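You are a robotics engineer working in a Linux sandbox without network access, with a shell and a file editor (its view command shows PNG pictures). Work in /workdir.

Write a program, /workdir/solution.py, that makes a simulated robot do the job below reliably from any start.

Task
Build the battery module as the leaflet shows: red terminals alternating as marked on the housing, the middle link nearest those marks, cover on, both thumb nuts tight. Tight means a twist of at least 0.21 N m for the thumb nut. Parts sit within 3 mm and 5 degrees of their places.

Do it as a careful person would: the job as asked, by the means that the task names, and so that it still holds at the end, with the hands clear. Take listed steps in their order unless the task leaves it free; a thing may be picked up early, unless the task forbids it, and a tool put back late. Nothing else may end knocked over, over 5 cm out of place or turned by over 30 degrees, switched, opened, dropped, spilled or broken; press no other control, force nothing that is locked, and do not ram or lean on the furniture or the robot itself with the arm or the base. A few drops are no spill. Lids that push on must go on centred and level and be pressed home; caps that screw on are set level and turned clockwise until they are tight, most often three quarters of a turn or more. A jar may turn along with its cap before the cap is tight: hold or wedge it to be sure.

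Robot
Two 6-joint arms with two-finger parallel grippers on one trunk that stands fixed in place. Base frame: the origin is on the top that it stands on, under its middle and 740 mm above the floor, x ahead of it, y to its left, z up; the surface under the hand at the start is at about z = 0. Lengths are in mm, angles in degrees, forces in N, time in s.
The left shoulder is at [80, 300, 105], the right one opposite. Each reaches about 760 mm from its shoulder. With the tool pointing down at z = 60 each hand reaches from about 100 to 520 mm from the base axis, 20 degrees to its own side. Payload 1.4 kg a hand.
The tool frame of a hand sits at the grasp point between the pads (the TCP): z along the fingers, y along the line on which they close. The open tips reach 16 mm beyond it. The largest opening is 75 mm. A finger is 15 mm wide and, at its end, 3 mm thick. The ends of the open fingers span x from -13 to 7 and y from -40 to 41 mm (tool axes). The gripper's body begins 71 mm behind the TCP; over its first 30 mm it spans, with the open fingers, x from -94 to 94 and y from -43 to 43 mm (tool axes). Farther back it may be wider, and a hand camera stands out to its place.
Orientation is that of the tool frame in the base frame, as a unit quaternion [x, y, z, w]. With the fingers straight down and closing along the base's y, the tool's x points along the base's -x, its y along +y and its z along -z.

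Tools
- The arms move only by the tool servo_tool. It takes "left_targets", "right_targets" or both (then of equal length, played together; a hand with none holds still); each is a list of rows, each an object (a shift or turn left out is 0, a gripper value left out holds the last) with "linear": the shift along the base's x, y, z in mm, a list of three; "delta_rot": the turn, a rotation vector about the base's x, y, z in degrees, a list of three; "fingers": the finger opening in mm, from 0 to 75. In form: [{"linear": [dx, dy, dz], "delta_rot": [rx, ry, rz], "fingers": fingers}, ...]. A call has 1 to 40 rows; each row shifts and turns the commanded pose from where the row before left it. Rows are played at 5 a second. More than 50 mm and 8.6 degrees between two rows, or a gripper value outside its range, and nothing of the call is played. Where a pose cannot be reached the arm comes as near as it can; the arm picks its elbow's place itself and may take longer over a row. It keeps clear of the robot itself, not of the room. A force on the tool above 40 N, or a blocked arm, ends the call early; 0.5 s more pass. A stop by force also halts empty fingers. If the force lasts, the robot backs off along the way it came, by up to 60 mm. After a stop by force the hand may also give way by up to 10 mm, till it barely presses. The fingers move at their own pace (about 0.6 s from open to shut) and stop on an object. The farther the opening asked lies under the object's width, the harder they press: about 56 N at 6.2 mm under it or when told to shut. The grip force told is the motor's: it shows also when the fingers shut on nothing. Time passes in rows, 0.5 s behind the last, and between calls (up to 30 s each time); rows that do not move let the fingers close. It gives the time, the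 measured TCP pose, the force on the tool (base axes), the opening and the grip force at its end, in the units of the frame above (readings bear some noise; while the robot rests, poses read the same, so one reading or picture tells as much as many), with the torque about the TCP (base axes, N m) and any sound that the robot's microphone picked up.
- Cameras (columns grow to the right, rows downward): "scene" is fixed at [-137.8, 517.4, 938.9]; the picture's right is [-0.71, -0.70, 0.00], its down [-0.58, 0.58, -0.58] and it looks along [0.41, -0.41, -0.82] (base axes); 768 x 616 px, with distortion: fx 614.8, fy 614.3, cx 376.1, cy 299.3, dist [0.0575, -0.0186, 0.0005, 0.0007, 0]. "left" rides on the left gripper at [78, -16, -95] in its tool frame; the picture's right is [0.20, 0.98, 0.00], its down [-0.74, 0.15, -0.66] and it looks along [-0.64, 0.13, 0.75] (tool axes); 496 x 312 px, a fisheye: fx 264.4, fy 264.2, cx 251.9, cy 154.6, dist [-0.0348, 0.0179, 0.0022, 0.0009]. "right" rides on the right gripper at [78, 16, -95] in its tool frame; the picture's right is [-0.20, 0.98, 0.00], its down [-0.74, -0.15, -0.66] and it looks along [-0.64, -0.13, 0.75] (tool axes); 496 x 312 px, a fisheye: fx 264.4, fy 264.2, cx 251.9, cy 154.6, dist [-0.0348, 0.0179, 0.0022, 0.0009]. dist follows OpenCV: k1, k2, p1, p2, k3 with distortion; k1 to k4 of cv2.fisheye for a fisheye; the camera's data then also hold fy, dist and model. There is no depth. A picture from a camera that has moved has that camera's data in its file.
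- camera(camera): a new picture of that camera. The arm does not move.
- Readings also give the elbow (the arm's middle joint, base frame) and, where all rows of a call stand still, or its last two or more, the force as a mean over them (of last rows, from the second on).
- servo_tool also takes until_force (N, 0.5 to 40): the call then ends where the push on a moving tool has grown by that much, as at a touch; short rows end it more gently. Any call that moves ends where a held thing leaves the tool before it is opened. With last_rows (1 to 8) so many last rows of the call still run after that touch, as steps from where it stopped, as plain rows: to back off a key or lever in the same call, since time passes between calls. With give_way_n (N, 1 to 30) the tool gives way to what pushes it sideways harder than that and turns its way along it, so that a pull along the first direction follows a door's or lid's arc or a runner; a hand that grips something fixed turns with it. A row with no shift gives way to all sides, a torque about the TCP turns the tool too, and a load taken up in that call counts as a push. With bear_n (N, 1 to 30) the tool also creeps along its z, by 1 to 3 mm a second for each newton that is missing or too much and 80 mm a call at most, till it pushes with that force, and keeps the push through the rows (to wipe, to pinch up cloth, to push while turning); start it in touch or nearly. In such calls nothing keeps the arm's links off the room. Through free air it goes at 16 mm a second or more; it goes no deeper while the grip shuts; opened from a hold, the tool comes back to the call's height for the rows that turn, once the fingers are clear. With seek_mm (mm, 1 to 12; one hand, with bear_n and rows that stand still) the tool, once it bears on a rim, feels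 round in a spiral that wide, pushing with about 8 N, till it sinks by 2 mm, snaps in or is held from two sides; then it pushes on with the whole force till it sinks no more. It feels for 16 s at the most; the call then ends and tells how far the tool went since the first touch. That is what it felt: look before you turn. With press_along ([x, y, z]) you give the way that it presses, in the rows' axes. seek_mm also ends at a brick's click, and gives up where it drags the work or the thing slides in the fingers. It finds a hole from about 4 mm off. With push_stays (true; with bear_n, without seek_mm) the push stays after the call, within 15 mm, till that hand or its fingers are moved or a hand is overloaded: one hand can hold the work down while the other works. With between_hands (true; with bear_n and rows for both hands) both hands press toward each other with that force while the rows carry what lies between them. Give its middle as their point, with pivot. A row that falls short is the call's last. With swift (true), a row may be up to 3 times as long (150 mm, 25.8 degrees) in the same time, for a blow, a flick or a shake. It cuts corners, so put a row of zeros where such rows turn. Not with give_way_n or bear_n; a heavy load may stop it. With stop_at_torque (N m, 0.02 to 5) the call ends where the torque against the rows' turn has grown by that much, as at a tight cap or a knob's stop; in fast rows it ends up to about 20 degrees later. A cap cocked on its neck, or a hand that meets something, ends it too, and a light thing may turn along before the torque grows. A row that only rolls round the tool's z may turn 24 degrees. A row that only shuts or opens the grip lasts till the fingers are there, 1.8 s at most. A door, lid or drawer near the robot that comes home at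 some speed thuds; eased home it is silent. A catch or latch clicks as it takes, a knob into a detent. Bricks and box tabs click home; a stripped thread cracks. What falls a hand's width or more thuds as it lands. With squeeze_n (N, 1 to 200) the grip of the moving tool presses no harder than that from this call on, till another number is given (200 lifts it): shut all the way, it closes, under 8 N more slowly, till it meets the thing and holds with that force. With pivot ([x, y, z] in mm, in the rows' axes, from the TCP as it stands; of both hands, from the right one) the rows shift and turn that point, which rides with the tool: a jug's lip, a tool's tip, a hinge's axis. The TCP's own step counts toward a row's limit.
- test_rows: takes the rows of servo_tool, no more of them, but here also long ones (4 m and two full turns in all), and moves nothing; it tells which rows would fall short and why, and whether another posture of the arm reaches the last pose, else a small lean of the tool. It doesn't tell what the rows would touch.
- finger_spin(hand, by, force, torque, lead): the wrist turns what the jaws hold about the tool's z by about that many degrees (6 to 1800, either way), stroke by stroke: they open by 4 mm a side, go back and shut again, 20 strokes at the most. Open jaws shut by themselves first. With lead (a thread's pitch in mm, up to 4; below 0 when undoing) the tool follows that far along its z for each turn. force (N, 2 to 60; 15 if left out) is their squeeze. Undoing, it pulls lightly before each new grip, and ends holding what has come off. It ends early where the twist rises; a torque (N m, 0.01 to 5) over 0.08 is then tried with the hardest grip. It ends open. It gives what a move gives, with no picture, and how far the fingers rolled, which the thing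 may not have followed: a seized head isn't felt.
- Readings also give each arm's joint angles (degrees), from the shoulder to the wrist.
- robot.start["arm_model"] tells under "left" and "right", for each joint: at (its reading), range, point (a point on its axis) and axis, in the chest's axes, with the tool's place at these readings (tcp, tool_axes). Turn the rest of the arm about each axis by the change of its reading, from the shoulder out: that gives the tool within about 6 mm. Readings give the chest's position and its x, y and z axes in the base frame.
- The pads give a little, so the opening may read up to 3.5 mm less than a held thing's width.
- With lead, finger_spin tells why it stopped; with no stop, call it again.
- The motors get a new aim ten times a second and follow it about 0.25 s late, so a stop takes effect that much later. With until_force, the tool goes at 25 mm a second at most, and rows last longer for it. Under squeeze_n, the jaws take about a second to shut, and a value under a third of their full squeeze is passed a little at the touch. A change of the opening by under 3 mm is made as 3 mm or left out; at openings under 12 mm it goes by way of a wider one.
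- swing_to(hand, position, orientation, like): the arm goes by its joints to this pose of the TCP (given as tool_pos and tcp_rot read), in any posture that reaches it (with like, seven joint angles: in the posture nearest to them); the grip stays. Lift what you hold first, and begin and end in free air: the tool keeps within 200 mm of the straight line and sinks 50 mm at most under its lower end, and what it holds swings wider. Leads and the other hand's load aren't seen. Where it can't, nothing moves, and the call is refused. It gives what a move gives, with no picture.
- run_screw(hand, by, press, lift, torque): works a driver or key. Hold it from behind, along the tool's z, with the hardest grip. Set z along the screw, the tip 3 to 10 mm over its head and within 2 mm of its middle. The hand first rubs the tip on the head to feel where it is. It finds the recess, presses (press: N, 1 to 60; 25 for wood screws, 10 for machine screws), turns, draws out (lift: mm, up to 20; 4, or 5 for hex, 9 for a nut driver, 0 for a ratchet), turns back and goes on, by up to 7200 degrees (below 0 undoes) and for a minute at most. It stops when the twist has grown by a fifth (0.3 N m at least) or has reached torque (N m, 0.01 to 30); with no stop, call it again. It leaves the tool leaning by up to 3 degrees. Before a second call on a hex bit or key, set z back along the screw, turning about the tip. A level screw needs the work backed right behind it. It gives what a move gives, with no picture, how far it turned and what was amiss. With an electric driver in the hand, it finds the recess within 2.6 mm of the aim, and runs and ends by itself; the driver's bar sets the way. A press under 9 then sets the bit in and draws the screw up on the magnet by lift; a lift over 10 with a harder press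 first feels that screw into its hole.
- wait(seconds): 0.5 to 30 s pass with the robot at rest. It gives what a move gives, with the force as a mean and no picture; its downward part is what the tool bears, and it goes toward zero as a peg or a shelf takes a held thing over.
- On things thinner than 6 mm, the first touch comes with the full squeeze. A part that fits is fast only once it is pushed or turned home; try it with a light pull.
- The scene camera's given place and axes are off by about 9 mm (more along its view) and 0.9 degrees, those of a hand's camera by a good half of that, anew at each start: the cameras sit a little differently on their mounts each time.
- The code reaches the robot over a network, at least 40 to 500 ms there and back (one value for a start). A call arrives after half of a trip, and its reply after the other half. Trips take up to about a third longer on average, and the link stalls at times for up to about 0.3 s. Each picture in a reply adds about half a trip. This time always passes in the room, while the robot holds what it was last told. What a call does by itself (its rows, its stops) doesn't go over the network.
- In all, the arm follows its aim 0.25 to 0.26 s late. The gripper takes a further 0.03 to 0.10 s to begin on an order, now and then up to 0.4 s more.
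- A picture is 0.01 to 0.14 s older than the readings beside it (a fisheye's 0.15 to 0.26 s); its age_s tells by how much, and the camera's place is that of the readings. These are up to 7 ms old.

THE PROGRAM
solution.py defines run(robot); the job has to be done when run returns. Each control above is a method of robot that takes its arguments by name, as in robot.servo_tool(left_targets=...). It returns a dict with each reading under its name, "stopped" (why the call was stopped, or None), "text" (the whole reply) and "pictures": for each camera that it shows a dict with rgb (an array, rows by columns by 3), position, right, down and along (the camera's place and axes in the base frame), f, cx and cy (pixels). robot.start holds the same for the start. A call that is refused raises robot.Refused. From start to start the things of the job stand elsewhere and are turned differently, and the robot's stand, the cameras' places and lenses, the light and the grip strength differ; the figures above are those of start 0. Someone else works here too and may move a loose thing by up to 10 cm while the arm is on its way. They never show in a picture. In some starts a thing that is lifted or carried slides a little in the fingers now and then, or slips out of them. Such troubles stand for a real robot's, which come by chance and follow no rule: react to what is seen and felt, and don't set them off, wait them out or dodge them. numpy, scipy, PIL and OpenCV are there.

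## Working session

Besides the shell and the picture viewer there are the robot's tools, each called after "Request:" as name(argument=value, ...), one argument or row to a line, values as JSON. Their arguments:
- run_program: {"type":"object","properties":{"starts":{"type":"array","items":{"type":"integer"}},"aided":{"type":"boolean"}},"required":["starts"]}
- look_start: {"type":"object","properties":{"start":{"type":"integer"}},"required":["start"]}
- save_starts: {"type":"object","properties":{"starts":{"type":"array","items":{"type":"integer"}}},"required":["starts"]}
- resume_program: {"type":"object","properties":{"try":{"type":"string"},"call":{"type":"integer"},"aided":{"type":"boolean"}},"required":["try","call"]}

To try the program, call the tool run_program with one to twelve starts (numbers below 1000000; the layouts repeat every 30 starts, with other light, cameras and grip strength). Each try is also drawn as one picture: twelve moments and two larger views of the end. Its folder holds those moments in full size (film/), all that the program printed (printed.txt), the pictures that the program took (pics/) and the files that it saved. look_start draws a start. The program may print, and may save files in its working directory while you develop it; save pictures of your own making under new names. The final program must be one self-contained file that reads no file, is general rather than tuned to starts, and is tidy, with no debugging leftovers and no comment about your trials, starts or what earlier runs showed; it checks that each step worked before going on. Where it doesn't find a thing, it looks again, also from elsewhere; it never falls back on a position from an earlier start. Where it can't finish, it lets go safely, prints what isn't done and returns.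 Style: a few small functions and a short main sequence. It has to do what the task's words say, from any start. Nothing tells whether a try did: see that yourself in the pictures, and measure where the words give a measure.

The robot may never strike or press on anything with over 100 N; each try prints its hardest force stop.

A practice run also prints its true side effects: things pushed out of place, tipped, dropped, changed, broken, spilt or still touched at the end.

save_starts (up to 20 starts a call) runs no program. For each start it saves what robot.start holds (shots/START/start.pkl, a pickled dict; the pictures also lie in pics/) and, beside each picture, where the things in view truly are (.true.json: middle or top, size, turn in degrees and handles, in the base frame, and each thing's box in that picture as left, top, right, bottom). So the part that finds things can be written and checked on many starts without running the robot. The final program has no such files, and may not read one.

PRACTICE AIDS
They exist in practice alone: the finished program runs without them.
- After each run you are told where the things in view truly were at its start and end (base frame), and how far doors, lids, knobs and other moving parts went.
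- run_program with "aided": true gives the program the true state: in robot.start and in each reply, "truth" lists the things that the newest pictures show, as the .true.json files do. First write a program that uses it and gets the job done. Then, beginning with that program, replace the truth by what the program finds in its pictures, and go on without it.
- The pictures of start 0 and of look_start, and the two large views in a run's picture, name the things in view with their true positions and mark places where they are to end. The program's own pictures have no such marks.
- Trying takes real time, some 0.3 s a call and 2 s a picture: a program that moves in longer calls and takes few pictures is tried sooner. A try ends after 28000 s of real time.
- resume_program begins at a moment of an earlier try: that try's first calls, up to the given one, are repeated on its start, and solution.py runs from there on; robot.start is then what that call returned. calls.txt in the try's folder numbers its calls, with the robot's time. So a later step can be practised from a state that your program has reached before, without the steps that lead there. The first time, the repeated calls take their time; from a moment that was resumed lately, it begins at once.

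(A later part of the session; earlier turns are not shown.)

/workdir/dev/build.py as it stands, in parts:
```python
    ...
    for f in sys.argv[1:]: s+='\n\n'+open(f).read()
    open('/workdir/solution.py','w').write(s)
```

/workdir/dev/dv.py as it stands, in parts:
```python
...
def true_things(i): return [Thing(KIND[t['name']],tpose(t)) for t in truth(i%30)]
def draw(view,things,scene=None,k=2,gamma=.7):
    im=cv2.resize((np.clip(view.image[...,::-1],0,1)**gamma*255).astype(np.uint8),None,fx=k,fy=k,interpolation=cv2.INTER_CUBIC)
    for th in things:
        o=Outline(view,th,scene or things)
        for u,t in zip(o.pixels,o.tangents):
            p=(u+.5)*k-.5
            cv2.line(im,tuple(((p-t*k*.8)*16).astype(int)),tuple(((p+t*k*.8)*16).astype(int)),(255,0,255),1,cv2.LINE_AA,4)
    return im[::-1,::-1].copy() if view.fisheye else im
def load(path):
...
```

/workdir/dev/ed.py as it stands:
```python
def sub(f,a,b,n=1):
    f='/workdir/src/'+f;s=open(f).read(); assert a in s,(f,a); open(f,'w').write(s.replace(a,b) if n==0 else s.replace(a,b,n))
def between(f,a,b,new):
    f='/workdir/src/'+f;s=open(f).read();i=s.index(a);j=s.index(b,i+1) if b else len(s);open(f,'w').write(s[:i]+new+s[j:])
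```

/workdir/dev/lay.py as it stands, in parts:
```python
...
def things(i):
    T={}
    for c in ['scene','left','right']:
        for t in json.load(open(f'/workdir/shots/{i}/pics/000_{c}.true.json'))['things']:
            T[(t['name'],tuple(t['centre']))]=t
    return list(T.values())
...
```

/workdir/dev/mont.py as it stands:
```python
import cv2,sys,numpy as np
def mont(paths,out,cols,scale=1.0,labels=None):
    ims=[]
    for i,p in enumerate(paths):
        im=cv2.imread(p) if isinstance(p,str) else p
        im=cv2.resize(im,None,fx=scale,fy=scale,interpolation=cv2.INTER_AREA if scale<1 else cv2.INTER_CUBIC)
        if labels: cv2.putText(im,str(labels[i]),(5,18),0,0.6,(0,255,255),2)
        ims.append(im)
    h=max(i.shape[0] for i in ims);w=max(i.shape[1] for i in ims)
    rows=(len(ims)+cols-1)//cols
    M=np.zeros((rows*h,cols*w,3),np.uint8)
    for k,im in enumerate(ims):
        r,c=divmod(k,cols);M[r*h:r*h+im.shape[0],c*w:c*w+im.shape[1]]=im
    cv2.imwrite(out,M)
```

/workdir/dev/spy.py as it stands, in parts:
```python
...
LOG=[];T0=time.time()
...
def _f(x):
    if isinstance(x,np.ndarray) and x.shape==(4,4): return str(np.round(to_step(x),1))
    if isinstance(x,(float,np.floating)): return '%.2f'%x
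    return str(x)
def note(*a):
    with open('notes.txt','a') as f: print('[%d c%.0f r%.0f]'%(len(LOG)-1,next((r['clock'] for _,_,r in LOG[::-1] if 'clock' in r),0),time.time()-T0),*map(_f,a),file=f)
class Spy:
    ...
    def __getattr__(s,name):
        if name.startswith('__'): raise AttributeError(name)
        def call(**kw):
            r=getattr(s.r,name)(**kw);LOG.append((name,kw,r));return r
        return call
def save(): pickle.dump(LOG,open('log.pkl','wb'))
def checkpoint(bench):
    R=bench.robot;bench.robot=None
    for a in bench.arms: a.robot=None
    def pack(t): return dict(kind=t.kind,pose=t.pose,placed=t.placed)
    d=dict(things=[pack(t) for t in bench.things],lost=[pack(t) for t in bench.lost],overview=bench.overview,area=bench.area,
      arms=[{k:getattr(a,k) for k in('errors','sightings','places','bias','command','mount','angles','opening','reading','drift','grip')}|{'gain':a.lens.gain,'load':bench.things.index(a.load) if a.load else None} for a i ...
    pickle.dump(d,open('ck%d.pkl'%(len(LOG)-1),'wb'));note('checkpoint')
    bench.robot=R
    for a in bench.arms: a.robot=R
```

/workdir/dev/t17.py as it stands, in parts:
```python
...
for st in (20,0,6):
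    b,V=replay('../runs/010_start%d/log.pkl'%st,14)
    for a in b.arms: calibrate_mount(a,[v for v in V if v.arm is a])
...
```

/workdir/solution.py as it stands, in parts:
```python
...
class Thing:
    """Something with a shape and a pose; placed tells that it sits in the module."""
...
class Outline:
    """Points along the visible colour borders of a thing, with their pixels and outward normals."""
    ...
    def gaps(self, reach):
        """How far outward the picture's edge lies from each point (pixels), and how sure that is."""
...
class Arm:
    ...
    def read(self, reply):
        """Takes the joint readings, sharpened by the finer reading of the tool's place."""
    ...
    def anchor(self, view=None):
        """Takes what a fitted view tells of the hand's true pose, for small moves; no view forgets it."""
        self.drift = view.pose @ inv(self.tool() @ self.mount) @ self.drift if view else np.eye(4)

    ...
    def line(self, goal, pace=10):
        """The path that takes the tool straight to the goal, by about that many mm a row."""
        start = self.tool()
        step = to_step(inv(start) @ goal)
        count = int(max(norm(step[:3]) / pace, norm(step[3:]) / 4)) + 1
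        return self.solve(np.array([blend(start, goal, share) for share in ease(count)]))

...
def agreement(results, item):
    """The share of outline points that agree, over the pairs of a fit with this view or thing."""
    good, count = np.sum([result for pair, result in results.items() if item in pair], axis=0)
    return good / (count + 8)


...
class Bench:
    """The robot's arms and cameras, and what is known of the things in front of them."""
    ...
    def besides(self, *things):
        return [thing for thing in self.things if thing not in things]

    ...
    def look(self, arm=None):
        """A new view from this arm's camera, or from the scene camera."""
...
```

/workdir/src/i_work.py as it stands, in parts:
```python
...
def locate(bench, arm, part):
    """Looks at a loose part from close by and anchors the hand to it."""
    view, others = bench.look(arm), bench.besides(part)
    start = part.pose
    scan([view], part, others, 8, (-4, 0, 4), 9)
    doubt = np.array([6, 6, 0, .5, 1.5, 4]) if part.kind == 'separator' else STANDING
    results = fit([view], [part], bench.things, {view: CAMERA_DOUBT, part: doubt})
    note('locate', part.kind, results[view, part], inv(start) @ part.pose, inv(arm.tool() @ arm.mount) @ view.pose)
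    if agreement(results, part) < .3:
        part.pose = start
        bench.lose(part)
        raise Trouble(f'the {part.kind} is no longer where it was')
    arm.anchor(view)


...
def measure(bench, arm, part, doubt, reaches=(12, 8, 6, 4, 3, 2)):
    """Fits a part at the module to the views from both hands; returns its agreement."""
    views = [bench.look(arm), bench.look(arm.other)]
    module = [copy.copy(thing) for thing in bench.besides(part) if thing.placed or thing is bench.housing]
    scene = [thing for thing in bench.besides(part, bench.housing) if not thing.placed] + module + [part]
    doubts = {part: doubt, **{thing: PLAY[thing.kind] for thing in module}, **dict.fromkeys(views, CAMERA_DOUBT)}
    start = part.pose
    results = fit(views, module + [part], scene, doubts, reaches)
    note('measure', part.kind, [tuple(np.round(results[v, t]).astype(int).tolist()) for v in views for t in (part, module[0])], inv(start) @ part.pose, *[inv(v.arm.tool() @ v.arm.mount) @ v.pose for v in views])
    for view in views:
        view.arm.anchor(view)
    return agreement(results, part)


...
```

Request:
run_program(
  starts=[3,13,26],
)

```text
start 3: the program ran to its end; ended at 82 s after 29 calls; force stops 0; side effects: none; picture: runs/011_start3/film.png
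truly, at the start (base frame, mm): small cell middle [432.0, 171.0, 54.0], turned 120.0 degrees; small cell middle [356.0, 209.0, 54.0], turned 167.0 degrees; small cell middle [532.0, 294.0, 54.0], turned 77.0 degrees; small cell middle [460.0, 370.0, 54.0], turned 90.0 degrees; cell separator middle [426.0, -239.0, 55.0], turned -59.0 degrees; cell link middle [117.0, -77.0, 9.0], turned -7.0 degrees; cell separator middle [448.0, -274.0, 55.0], turned -58.0 degrees; cell link middle [310.0, -264.0, 9.0], turned -66.0 degrees; cell separator middle [470.0, -310.0, 55.0], turned -58.0 degrees; cell link middle [253.0, -368.0, 9.0], turned -176.0 degrees; module cover middle [230.0, 49.0, 13.0], turned 94.0 degrees; thumb nut middle [226.0, 382.0, 8.0], turned 89.0 degrees; thumb nut middle [228.0, -199.0, 8.0], turned -173.0 degrees; slotted holder middle [448.0, -274.0, 17.0], turned -58.0 degrees; module housing middle [373.0, 0.0, 77.0], turned -90.0 degrees; leaflet middle [637.0, -40.0, 133.0], turned -89.0 degrees
truly, at the end (base frame, mm): small cell middle [432.0, 171.0, 54.0], turned 120.0 degrees; small cell middle [356.0, 209.0, 54.0], turned 167.0 degrees; small cell middle [532.0, 294.0, 54.0], turned 77.0 degrees; small cell middle [460.0, 370.0, 54.0], turned 90.0 degrees; cell separator middle [426.0, -239.0, 55.0], turned -59.0 degrees; cell link middle [117.0, -77.0, 9.0], turned -7.0 degrees; cell separator middle [448.0, -274.0, 55.0], turned -58.0 degrees; cell link middle [310.0, -264.0, 9.0], turned -66.0 degrees; cell separator middle [470.0, -310.0, 55.0], turned -58.0 degrees; cell link middle [253.0, -368.0, 9.0], turned -176.0 degrees; module cover middle [230.0, 49.0, 13.0], turned 94.0 degrees; thumb nut middle [226.0, 382.0, 8.0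], turned 89.0 degrees; thumb nut middle [228.0, -199.0, 8.0], turned -173.0 degrees; slotted holder middle [448.0, -274.0, 17.0], turned -58.0 degrees; module housing middle [373.0, 0.0, 77.0], turned -90.0 degrees; leaflet middle [637.0, -40.0, 133.0], turned -89.0 degrees
TROUBLE the separator is no longer where it was
real 76.5141122341156

start 13: the program ran to its end; ended at 220 s after 80 calls; force stops 0; side effects: mod sep1 is still touched; picture: runs/011_start13/film.png
truly, at the start (base frame, mm): small cell middle [486.0, 40.0, 54.0], turned 96.0 degrees; small cell middle [426.0, 130.0, 54.0], turned 147.0 degrees; small cell middle [179.0, 72.0, 54.0], turned -103.0 degrees; small cell middle [469.0, 260.0, 54.0], turned -32.0 degrees; cell separator middle [409.0, -328.0, 55.0], turned -76.0 degrees; cell link middle [254.0, -326.0, 9.0], turned 103.0 degrees; cell separator middle [419.0, -369.0, 55.0], turned -76.0 degrees; cell link middle [272.0, -406.0, 9.0], turned -103.0 degrees; cell separator middle [430.0, -409.0, 55.0], turned -76.0 degrees; cell link middle [175.0, -437.0, 9.0], turned 166.0 degrees; module cover middle [143.0, -107.0, 13.0], turned -84.0 degrees; thumb nut middle [260.0, 92.0, 8.0], turned -93.0 degrees; thumb nut middle [282.0, -76.0, 8.0], turned 178.0 degrees; slotted holder middle [419.0, -369.0, 17.0], turned -76.0 degrees; module housing middle [373.0, -100.0, 77.0], turned -90.0 degrees; leaflet middle [647.0, -59.0, 133.0], turned -89.0 degrees
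truly, at the end (base frame, mm): small cell middle [486.0, 40.0, 54.0], turned 96.0 degrees; small cell middle [426.0, 130.0, 54.0], turned 147.0 degrees; small cell middle [179.0, 72.0, 54.0], turned -103.0 degrees; small cell middle [469.0, 260.0, 54.0], turned -32.0 degrees; cell separator middle [373.0, -100.0, 63.0], turned -90.0 degrees; cell link middle [254.0, -326.0, 9.0], turned 103.0 degrees; cell separator middle [362.0, -138.0, 119.0], turned -90.0 degrees; cell link middle [272.0, -406.0, 9.0], turned -103.0 degrees; cell separator middle [430.0, -409.0, 55.0], turned -76.0 degrees; cell link middle [175.0, -437.0, 9.0], turned 166.0 degrees; module cover middle [143.0, -107.0, 13.0], turned -84.0 degrees; thumb nut middle [260.0, 92.0, 8.0], turned -93.0 degrees; thumb nut middle [282.0, -76.0, 8.0], turned 178.0 degrees; module housing middle [373.0, -100.0, 77.0], turned -90.0 degrees; slotted holder middle [419.0, -369.0, 17.0], turned -76.0 degrees; leaflet middle [647.0, -59.0, 133.0], turned -89.0 degrees
TROUBLE the separator does not show in the hand
real 222.34372878074646

start 26: the program ran to its end; ended at 332 s after 109 calls; force stops 0; side effects: mod sep1 is still touched; picture: runs/011_start26/film.png
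truly, at the start (base frame, mm): small cell middle [416.0, 249.0, 54.0], turned -88.0 degrees; small cell middle [98.0, 23.0, 54.0], turned 179.0 degrees; small cell middle [98.0, 163.0, 54.0], turned 160.0 degrees; small cell middle [600.0, 291.0, 54.0], turned -2.0 degrees; cell separator middle [475.0, -240.0, 55.0], turned -108.0 degrees; cell link middle [186.0, -79.0, 9.0], turned 178.0 degrees; cell separator middle [462.0, -280.0, 55.0], turned -108.0 degrees; cell link middle [293.0, -206.0, 9.0], turned 100.0 degrees; cell separator middle [449.0, -319.0, 55.0], turned -108.0 degrees; cell link middle [316.0, -281.0, 9.0], turned 123.0 degrees; module cover middle [239.0, 93.0, 13.0], turned 83.0 degrees; thumb nut middle [341.0, 237.0, 8.0], turned -8.0 degrees; thumb nut middle [197.0, -141.0, 8.0], turned -8.0 degrees; slotted holder middle [462.0, -280.0, 17.0], turned -108.0 degrees; module housing middle [373.0, 0.0, 77.0], turned -90.0 degrees; leaflet middle [631.0, -7.0, 133.0], turned -91.0 degrees
truly, at the end (base frame, mm): small cell middle [416.0, 249.0, 54.0], turned -88.0 degrees; small cell middle [98.0, 23.0, 54.0], turned 179.0 degrees; small cell middle [98.0, 163.0, 54.0], turned 160.0 degrees; small cell middle [600.0, 291.0, 54.0], turned -2.0 degrees; cell separator middle [475.0, -240.0, 55.0], turned -108.0 degrees; cell link middle [186.0, -79.0, 9.0], turned 178.0 degrees; cell separator middle [368.0, -39.0, 104.0], turned -90.0 degrees; cell link middle [293.0, -206.0, 9.0], turned 100.0 degrees; cell separator middle [373.0, 0.0, 63.0], turned -90.0 degrees; cell link middle [316.0, -281.0, 9.0], turned 123.0 degrees; module cover middle [239.0, 93.0, 13.0], turned 83.0 degrees; thumb nut middle [341.0, 237.0, 8.0], turned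 -8.0 degrees; thumb nut middle [197.0, -141.0, 8.0], turned -8.0 degrees; module housing middle [373.0, 0.0, 77.0], turned -90.0 degrees; leaflet middle [631.0, -7.0, 133.0], turned -91.0 degrees; slotted holder middle [462.0, -280.0, 17.0], turned -108.0 degrees
TROUBLE the separator does not go into its place
real 330.5096592903137
```

```bash
cd /workdir/runs; for s in 3 13 26; do echo == $s; grep -v -e register -e ' spot ' 011_start$s/notes.txt | sed 's/  */ /g;s/\[ /[/g' | cut -c1-230; done
```

```text
== 3
[13 c23 r22] housing [376. -9.7 -0. -0. -0. -90. ] 0.85
[13 c23 r24] leaflet [641. -53.6 0. -0. -0. -88.5] 0.55
[25 c55 r62] checkpoint
[25 c55 r62] MOVE separator right (72, 90, 18) 0 -3.21 [434.4 -251.3 8. -0. 0. 121.8] [379.9 -12.5 15. -0. 0. 90.1] True
[29 c81 r77] locate separator (np.float64(13.383373605982207), 44) [0.7 9. -0. -0. -0.1 -3.7] [0. 0. -0. -0. -0. -0.]
[29 c81 r77] TROUBLE the separator is no longer where it was
== 13
[13 c19 r20] housing [372. -73.3 0. 0. 0. -87. ] 0.73
[13 c19 r22] leaflet [642.2 -65.4 -0. -0. 0. -89.4] 0.49
[25 c47 r59] checkpoint
[25 c47 r59] MOVE separator right (72, 90, 14) 0 -2.33 [403.9 -334.3 8. 0. 0. 103.3] [367.7 -103.5 15. 0. 0. 89.3] True
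[29 c75 r76] locate separator (np.float64(31.84564552967), 44) [3.6 3.6 0. 0. -0.4 -1.1] [-0.1 -0.2 -0.1 0. -0. -0. ]
[31 c79 r79] locate separator (np.float64(26.667017804857302), 56) [-0.1 -0.4 -0. 0. -0. 0.4] [-0. -0. -0. 0. -0. 0.]
[33 c85 r82] gripped 3.10 59.80 [0.7 -0.1 -0. -0. 0.1 0.1]
[40 c103 r102] measure separator [(50, 76), (335, 469), (26, 44), (190, 247)] [0.8 -1. -1.4 1.1 0.1 0.3] [0.8 -1.6 1.5 -0. 0.1 -0.2] [-0.1 -0.6 0.6 -0. 0.1 0.4]
[40 c103 r102] miss [1.36 -0.75 -2.05 1.11 0.08 0.32]
[43 c118 r115] lowered [0.32 -0.38 4.17 -0.5 -0.52 -0.16] [0.9, 0.6, -0.1]
[49 c133 r133] measure separator [(38, 75), (330, 471), (13, 44), (187, 247)] [-0.2 -0.4 -1. -0.3 -0. 0. ] [0. -0.4 -0. -0. -0.1 -0. ] [-0.3 -0.2 0.1 0. 0. 0. ]
[49 c133 r133] miss [0. -0.37 -2.51 -0.09 0.04 0.02]
[53 c152 r151] lowered [0.64 -0.41 -0.22 -0.05 0.04 0.15] [0.6, 0.5, -0.8]
[57 c156 r156] measure separator [(26, 37), (319, 480), (16, 27), (191, 248)] [-0. -0.8 -1.2 0.7 0.3 0. ] [-0.1 0.2 0.5 -0.1 -0.1 0.2] [-0.3 0. -0. -0. 0. -0. ]
[57 c156 r156] placed 0.59 [-0. -0.8 -1.2 0.7 0.3 0. ]
[57 c156 r156] checkpoint
[57 c156 r156] MOVE separator right (72, 90, 18) 0 -2.97 [413.6 -375.2 8. 0. 0. 103.3] [367.2 -141.9 15. 0. 0. 89.3] True
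[61 c166 r164] locate separator (np.float64(29.92099250163314), 44) [4.2 6.4 0. -0. -0.4 -0.9] [-0.1 -0.1 -0. 0. -0.1 -0. ]
[63 c170 r167] locate separator (np.float64(25.134402574445595), 56) [-0.1 -4.9 -0. -0. 0. 0.6] [0.1 0.2 0. -0. 0. 0. ]
[66 c179 r173] gripped 3.10 59.70 [0.3 0.1 0.2 0.1 0.1 0.1]
[72 c193 r189] measure separator [(42, 75), (241, 376), (23, 45), (290, 384)] [-0.2 -1.9 -0.9 0. -0.1 0.3] [0. -0.8 1.6 0. 0.1 -0.1] [-0.1 0.7 -0.5 0.1 -0.1 -0.2]
[72 c193 r189] miss [-0.17 -1.57 -1.31 -0. -0.12 0.41]
[74 c204 r202] lowered [2.58 -22.47 27.08 -5.83 -1.41 0.06] [0.3, -1.8, 11.4]
[80 c219 r222] measure separator [(14, 80), (235, 370), (5, 46), (286, 373)] [-1.5 1.6 0.9 1.8 1.1 0.2] [0.1 -0.5 -0.1 0. 0.2 -0. ] [0.1 0.4 0.3 0.1 -0.1 0. ]
[80 c219 r222] TROUBLE the separator does not show in the hand
== 26
[13 c19 r21] housing [384. 4.7 0. 0. 0. -93. ] 0.76
[13 c19 r23] leaflet [634.8 -21.3 0. 0. 0. -91.2] 0.61
[26 c62 r69] checkpoint
[26 c62 r70] MOVE separator right (72, 90, 18) 0 -2.81 [447.4 -332.4 8. -0. -0. -109.1] [374.3 -9.4 15. -0. -0. -90.8] True
[30 c90 r84] locate separator (np.float64(38.928338560616226), 44) [1.1 -5.9 0. -0. 0.2 -1. ] [-0. -0.3 -0.1 0. -0. 0. ]
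[32 c94 r88] locate separator (np.float64(21.10708454716442), 55) [0.1 6. 0. 0. -0.4 0.8] [0.2 0.3 0.1 -0. 0. 0. ]
[35 c104 r94] gripped 3.10 54.90 [-0. 0.4 0.7 0. -0.1 0. ]
[43 c127 r119] measure separator [(68, 80), (271, 387), (22, 44), (281, 380)] [-2.4 -4. 0.8 -0.4 0.3 0.4] [1. -2.7 1. 0.3 0.4 -0. ] [0.1 -0.6 0.5 0.1 0.1 0.2]
[43 c127 r119] miss [-2.83 -3.51 2.66 -0.28 0.42 0.3 ]
[47 c135 r129] measure separator [(55, 80), (267, 367), (21, 42), (287, 380)] [-0.5 -0.6 0.5 0.2 0. 0.1] [0.1 -0.4 -0.5 -0.1 0.1 -0.1] [-0.2 -0.1 0.2 0. 0. 0. ]
[47 c135 r129] miss [-0.35 -1.02 0.77 0.24 -0. 0.12]
[52 c157 r150] lowered [-0.88 0.05 0.43 0.03 0.35 0.03] [-0.9, -0.3, 0.0]
[56 c161 r155] measure separator [(33, 41), (303, 433), (18, 31), (282, 381)] [0.1 -0.6 0.3 0.5 -0.1 0.2] [-0.8 0.4 0.8 -0.2 -0.2 0.1] [-0.3 0.2 -0.3 -0. -0. 0. ]
[56 c161 r155] placed 0.64 [0.1 -0.6 0.3 0.5 -0.1 0.2]
[56 c161 r155] checkpoint
[56 c161 r155] MOVE separator right (72, 90, 18) 0 -3.19 [461.1 -292.7 8. -0. -0. -109.1] [373.8 -47.8 15. -0. -0. -90.8] True
[59 c168 r161] locate separator (np.float64(36.01861762727311), 45) [1.7 -2.3 0. -0. 0.1 -0.3] [-0. -0.3 -0. 0. -0. -0. ]
[61 c172 r164] locate separator (np.float64(30.78300902612194), 56) [-0.4 2.9 -0. 0. -0.2 0.3] [0.1 0. 0.1 0. 0. 0. ]
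[65 c185 r171] gripped 3.10 55.20 [0.2 0.3 0.6 0. 0. -0.1]
[72 c204 r193] measure separator [(64, 73), (233, 347), (16, 35), (285, 370)] [-1.3 -0.6 -1.3 -0.4 0.4 0.5] [0.8 -2.5 1.3 0.1 0.3 -0. ] [0.2 -0.8 0.5 0.1 0.2 0.2]
[72 c204 r193] miss [-1.15 -0.16 -1.51 -0.42 0.37 0.47]
[77 c225 r216] lowered [-1.06 0.02 37.65 2.5 2.35 0.66] [-1.6, -1.1, 13.6]
[82 c236 r230] measure separator [(60, 71), (235, 339), (15, 34), (283, 370)] [-0.1 -1.3 -0.6 -1. 0.2 0. ] [-0.4 -0.4 -0. -0.1 0.1 -0. ] [-0.2 0.1 -0.1 -0.1 0. 0.1]
[82 c236 r230] miss [0.3 -1.66 -1.16 -1.08 0.07 0.06]
[87 c258 r252] lowered [-0.29 -0.78 37.21 2.54 2.25 0.6 ] [-3.4, -2.4, 13.1]
[93 c273 r270] measure separator [(53, 71), (220, 332), (13, 33), (283, 372)] [0.1 -0.3 -0.1 -0.3 0.1 0.1] [-0.2 -0.1 0. -0. 0. 0. ] [-0.1 0. 0.1 -0. 0. 0. ]
[93 c273 r270] miss [-0.17 -0.1 -0.29 -0.26 0.03 0.02]
[98 c295 r293] lowered [-0.69 -0.72 36.99 2.7 2.38 0.56] [-0.4, 0.5, 15.9]
[104 c310 r310] measure separator [(47, 72), (223, 338), (15, 33), (283, 371)] [-0.2 0.3 0.2 0.6 -0.1 0.2] [0. -0.4 -0.4 0.1 0.1 -0. ] [-0.1 -0.2 0. 0.1 0. -0. ]
[104 c310 r310] miss [0.36 0.23 -1.63 0.42 -0.18 0.19]
[109 c332 r330] lowered [-1.61 0.55 36.32 2.65 2.54 0.53] [-6.8, -4.6, 13.2]
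[109 c332 r330] TROUBLE the separator does not go into its place
```

```bash
cd /workdir/dev; cat >> spy.py <<'E'
def restore(path,robot):
    d=pickle.load(open(path,'rb'));start=robot.start
    robot.start=pickle.load(open(os.path.dirname(path)+'/log.pkl','rb'))[0][2] if 'start' not in d else d['start']
    b=Bench(robot);first=robot.start;robot.start=start;robot.first=first
    def un(x): t=Thing(x['kind'],x['pose']);t.placed=x['placed'];return t
    b.things=[un(x) for x in d['things']];b.lost=[un(x) for x in d['lost']];b.overview=d['overview'];b.area=d['area'];b.housing=b.things[0]
    for a,x in zip(b.arms,d['arms']):
        for k,v in x.items():
            if k not in('gain','load'): setattr(a,k,v)
        a.load=None if x['load'] is None else b.things[x['load']]
    return b
def draw(view,things,scene=None,k=2,gamma=.7):
    im=cv2.resize((np.clip(view.image[...,::-1],0,1)**gamma*255).astype(np.uint8),None,fx=k,fy=k,interpolation=cv2.INTER_CUBIC)
    for th in things:
        o=Outline(view,th,scene or things)
        if not len(o.pixels): continue
        g,w=o.gaps(2)
        for u,t,gg,ww in zip(o.pixels,o.tangents,g,w):
            p=(u+.5)*k-.5
            cv2.line(im,tuple(((p-t*k*.7)*16).astype(int)),tuple(((p+t*k*.7)*16).astype(int)),(255,255,0) if ww>.5 and abs(gg)<1 else (255,0,255),1,cv2.LINE_AA,4)
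    return im[::-1,::-1].copy() if view.fisheye else im
def show(name,views,things,scene):
    cv2.imwrite('v%03d_%s.jpg'%(len(LOG)-1,name),np.vstack([draw(v,things,scene) for v in views]),[1,92])
E
python3 - <<'E'
s=open('spy.py').read()
s=s.replace("d=dict(things=","d=dict(start=getattr(R,'first',LOG[0][2]),things=")
s=s.replace("def checkpoint(bench):","def checkpoint(bench,name='ck'):").replace("open('ck%d.pkl'%(len(LOG)-1),'wb'));note('checkpoint')","open('%s%d.pkl'%(name,len(LOG)-1),'wb'))\n    if name=='ck': note('checkpoint')")
s=s.replace("if name.startswith('__'):","if name.startswith('__') or name=='first':")
s=s.replace("    if isinstance(x,(float","    if isinstance(x,tuple): return '('+','.join(map(_f,x))+')'\n    if isinstance(x,(float")
s=s.replace("*map(_f,a),file=f)","' '.join(' '.join(map(_f,a)).replace('[ ','[ ').split()).replace('[ ','[').replace('-0. ','0 ').replace('. ',' '),file=f)")
open('spy.py','w').write(s)
from ed import *
sub('i_work.py',"    view, others = bench.look(arm), bench.besides(part)\n","    checkpoint(bench, 'loc')\n    view, others = bench.look(arm), bench.besides(part)\n")
sub('i_work.py',"    if agreement(results, part) < .3:\n","    show('loc', [view], [part], bench.things)\n    if agreement(results, part) < .3:\n")
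sub('i_work.py',"    views = [bench.look(arm), bench.look(arm.other)]\n","    checkpoint(bench, 'mea')\n    views = [bench.look(arm), bench.look(arm.other)]\n")
sub('i_work.py',"    for view in views:\n        view.arm.anchor(view)\n","    show('mea', views, module + [part], scene)\n    for view in views:\n        view.arm.anchor(view)\n")
E
cat > rp.py <<'E'
# replays a try offline with its own solution.py up to a call, then hands over the state
import sys,os,pickle
run,upto=sys.argv[1],int(sys.argv[2]);d='/workdir/runs/'+run
os.makedirs('/tmp/rp',exist_ok=True);os.chdir('/tmp/rp')
L=pickle.load(open(d+'/log.pkl','rb'))
exec(open(d+'/solution.py').read())
_fit=fit
class Rb:
    start=L[0][2];Refused=KeyError;k=0
    def __getattr__(s,n):
        def call(**kw):
            s.k+=1
            if s.k>upto: raise SystemExit
            assert L[s.k][0]==n,(s.k,n,L[s.k][0]);return L[s.k][2]
        return call
src=open('/workdir/dev/spy.py').read();exec(src[src.index('def draw'):])
def fit(views,things,scene,*a):
    r=_fit(views,things,scene,*a)
    if len(LOG)>28: show('fit',views,things,scene)
    return r
save=lambda:0
import cProfile
cProfile.run('run(Rb())','/tmp/rp/prof')
E
sed -i 's/^run,upto=sys.argv\[1\],int(sys.argv\[2\]);d=.*/upto=int(sys.argv[2]);d="\/workdir\/runs\/"+sys.argv[1]/' rp.py; python3 rp.py 011_start26 84; ls /tmp/rp; python3 -c "
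import pstats;pstats.Stats('/tmp/rp/prof').sort_stats('cumtime').print_stats(28)" | tail -32 | cut -c1-140
```

```text
real 28.35504698753357
ck26.pkl
ck56.pkl
notes.txt
prof
v030_fit.jpg
v032_fit.jpg
v043_fit.jpg
v047_fit.jpg
v056_fit.jpg
v059_fit.jpg
v061_fit.jpg
v072_fit.jpg
v082_fit.jpg

   ncalls  tottime  percall  cumtime  percall filename:lineno(function)
        1    0.000    0.000   28.342   28.342 {built-in method builtins.exec}
        1    0.000    0.000   28.342   28.342 <string>:1(<module>)
        1    0.001    0.001   28.342   28.342 <string>:1268(run)
        1    0.000    0.000   15.489   15.489 <string>:1083(search)
        1    0.000    0.000   15.489   15.489 <string>:1053(recognise)
        5    0.001    0.000   15.483    3.097 <string>:836(spot)
     3812    0.771    0.000   13.544    0.004 <string>:331(__init__)
     2334    0.014    0.000   12.808    0.005 {built-in method builtins.sum}
       31    0.017    0.001   12.701    0.410 <string>:425(scan)
     3542    0.017    0.000   12.620    0.004 <string>:433(<genexpr>)
     4083    0.875    0.000   12.113    0.003 <string>:307(cast)
        1    0.000    0.000    7.061    7.061 <string>:1219(assemble)
        1    0.001    0.001    5.644    5.644 <string>:1019(survey)
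     1477    0.067    0.000    5.292    0.004 <string>:665(clearance)
     1508    1.637    0.001    4.661    0.003 <string>:651(gap)
     2657    1.679    0.001    4.576    0.002 <string>:376(contrast)
        8    0.012    0.002    4.538    0.567 <string>:942(face)
       61    0.001    0.000    4.235    0.069 /workdir/dev/rp.py:17(fit)
    29081    1.363    0.000    4.130    0.000 <string>:131(cast)
       61    0.068    0.001    3.890    0.064 <string>:393(fit)
        2    0.000    0.000    3.014    1.507 <string>:1208(watch)
        2    0.000    0.000    2.738    1.369 <string>:1179(insert)
    26710    1.580    0.000    2.439    0.000 <string>:282(project)
    77012    2.383    0.000    2.383    0.000 {method 'reduceat' of 'numpy.ufunc' objects}
   268689    2.330    0.000    2.330    0.000 {method 'reduce' of 'numpy.ufunc' objects}
```

View /tmp/rp/v082_fit.jpg

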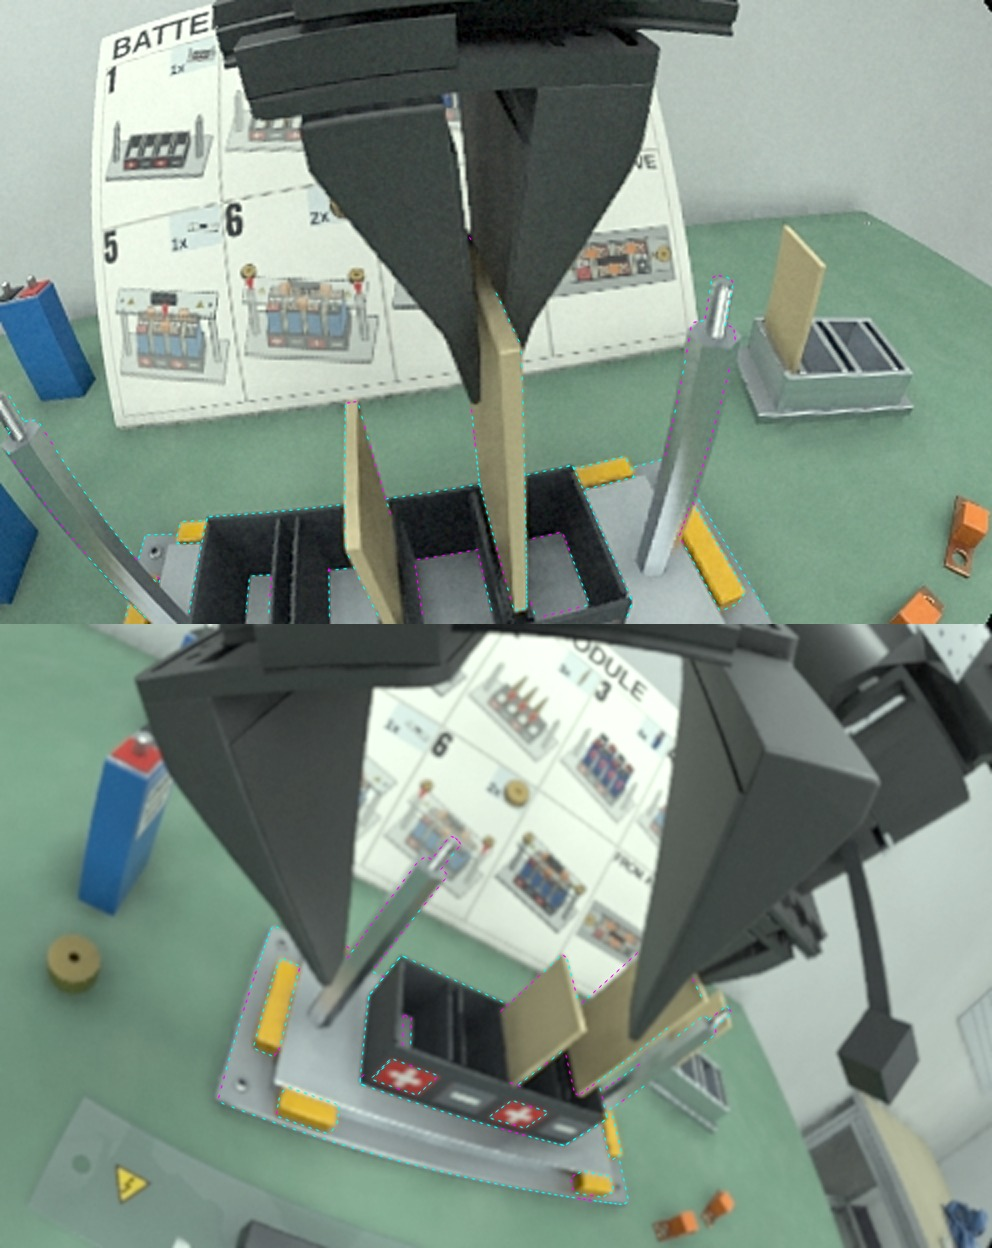

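```bash
cd /workdir/dev; cp /tmp/rp/v030_fit.jpg /tmp/a1.jpg; cp /tmp/rp/v032_fit.jpg /tmp/a2.jpg; sed -i 's/len(LOG)>28/len(LOG)>27/' rp.py; python3 rp.py 011_start3 29; python3 -c "
from mont import mont;import cv2
mont([cv2.imread(p)[60:624,200:800] for p in ('/tmp/rp/v029_fit.jpg','/tmp/a1.jpg','/tmp/a2.jpg')],'a.png',3,.85)"
```

```text
TROUBLE the separator is no longer where it was
real 24.175843954086304
```

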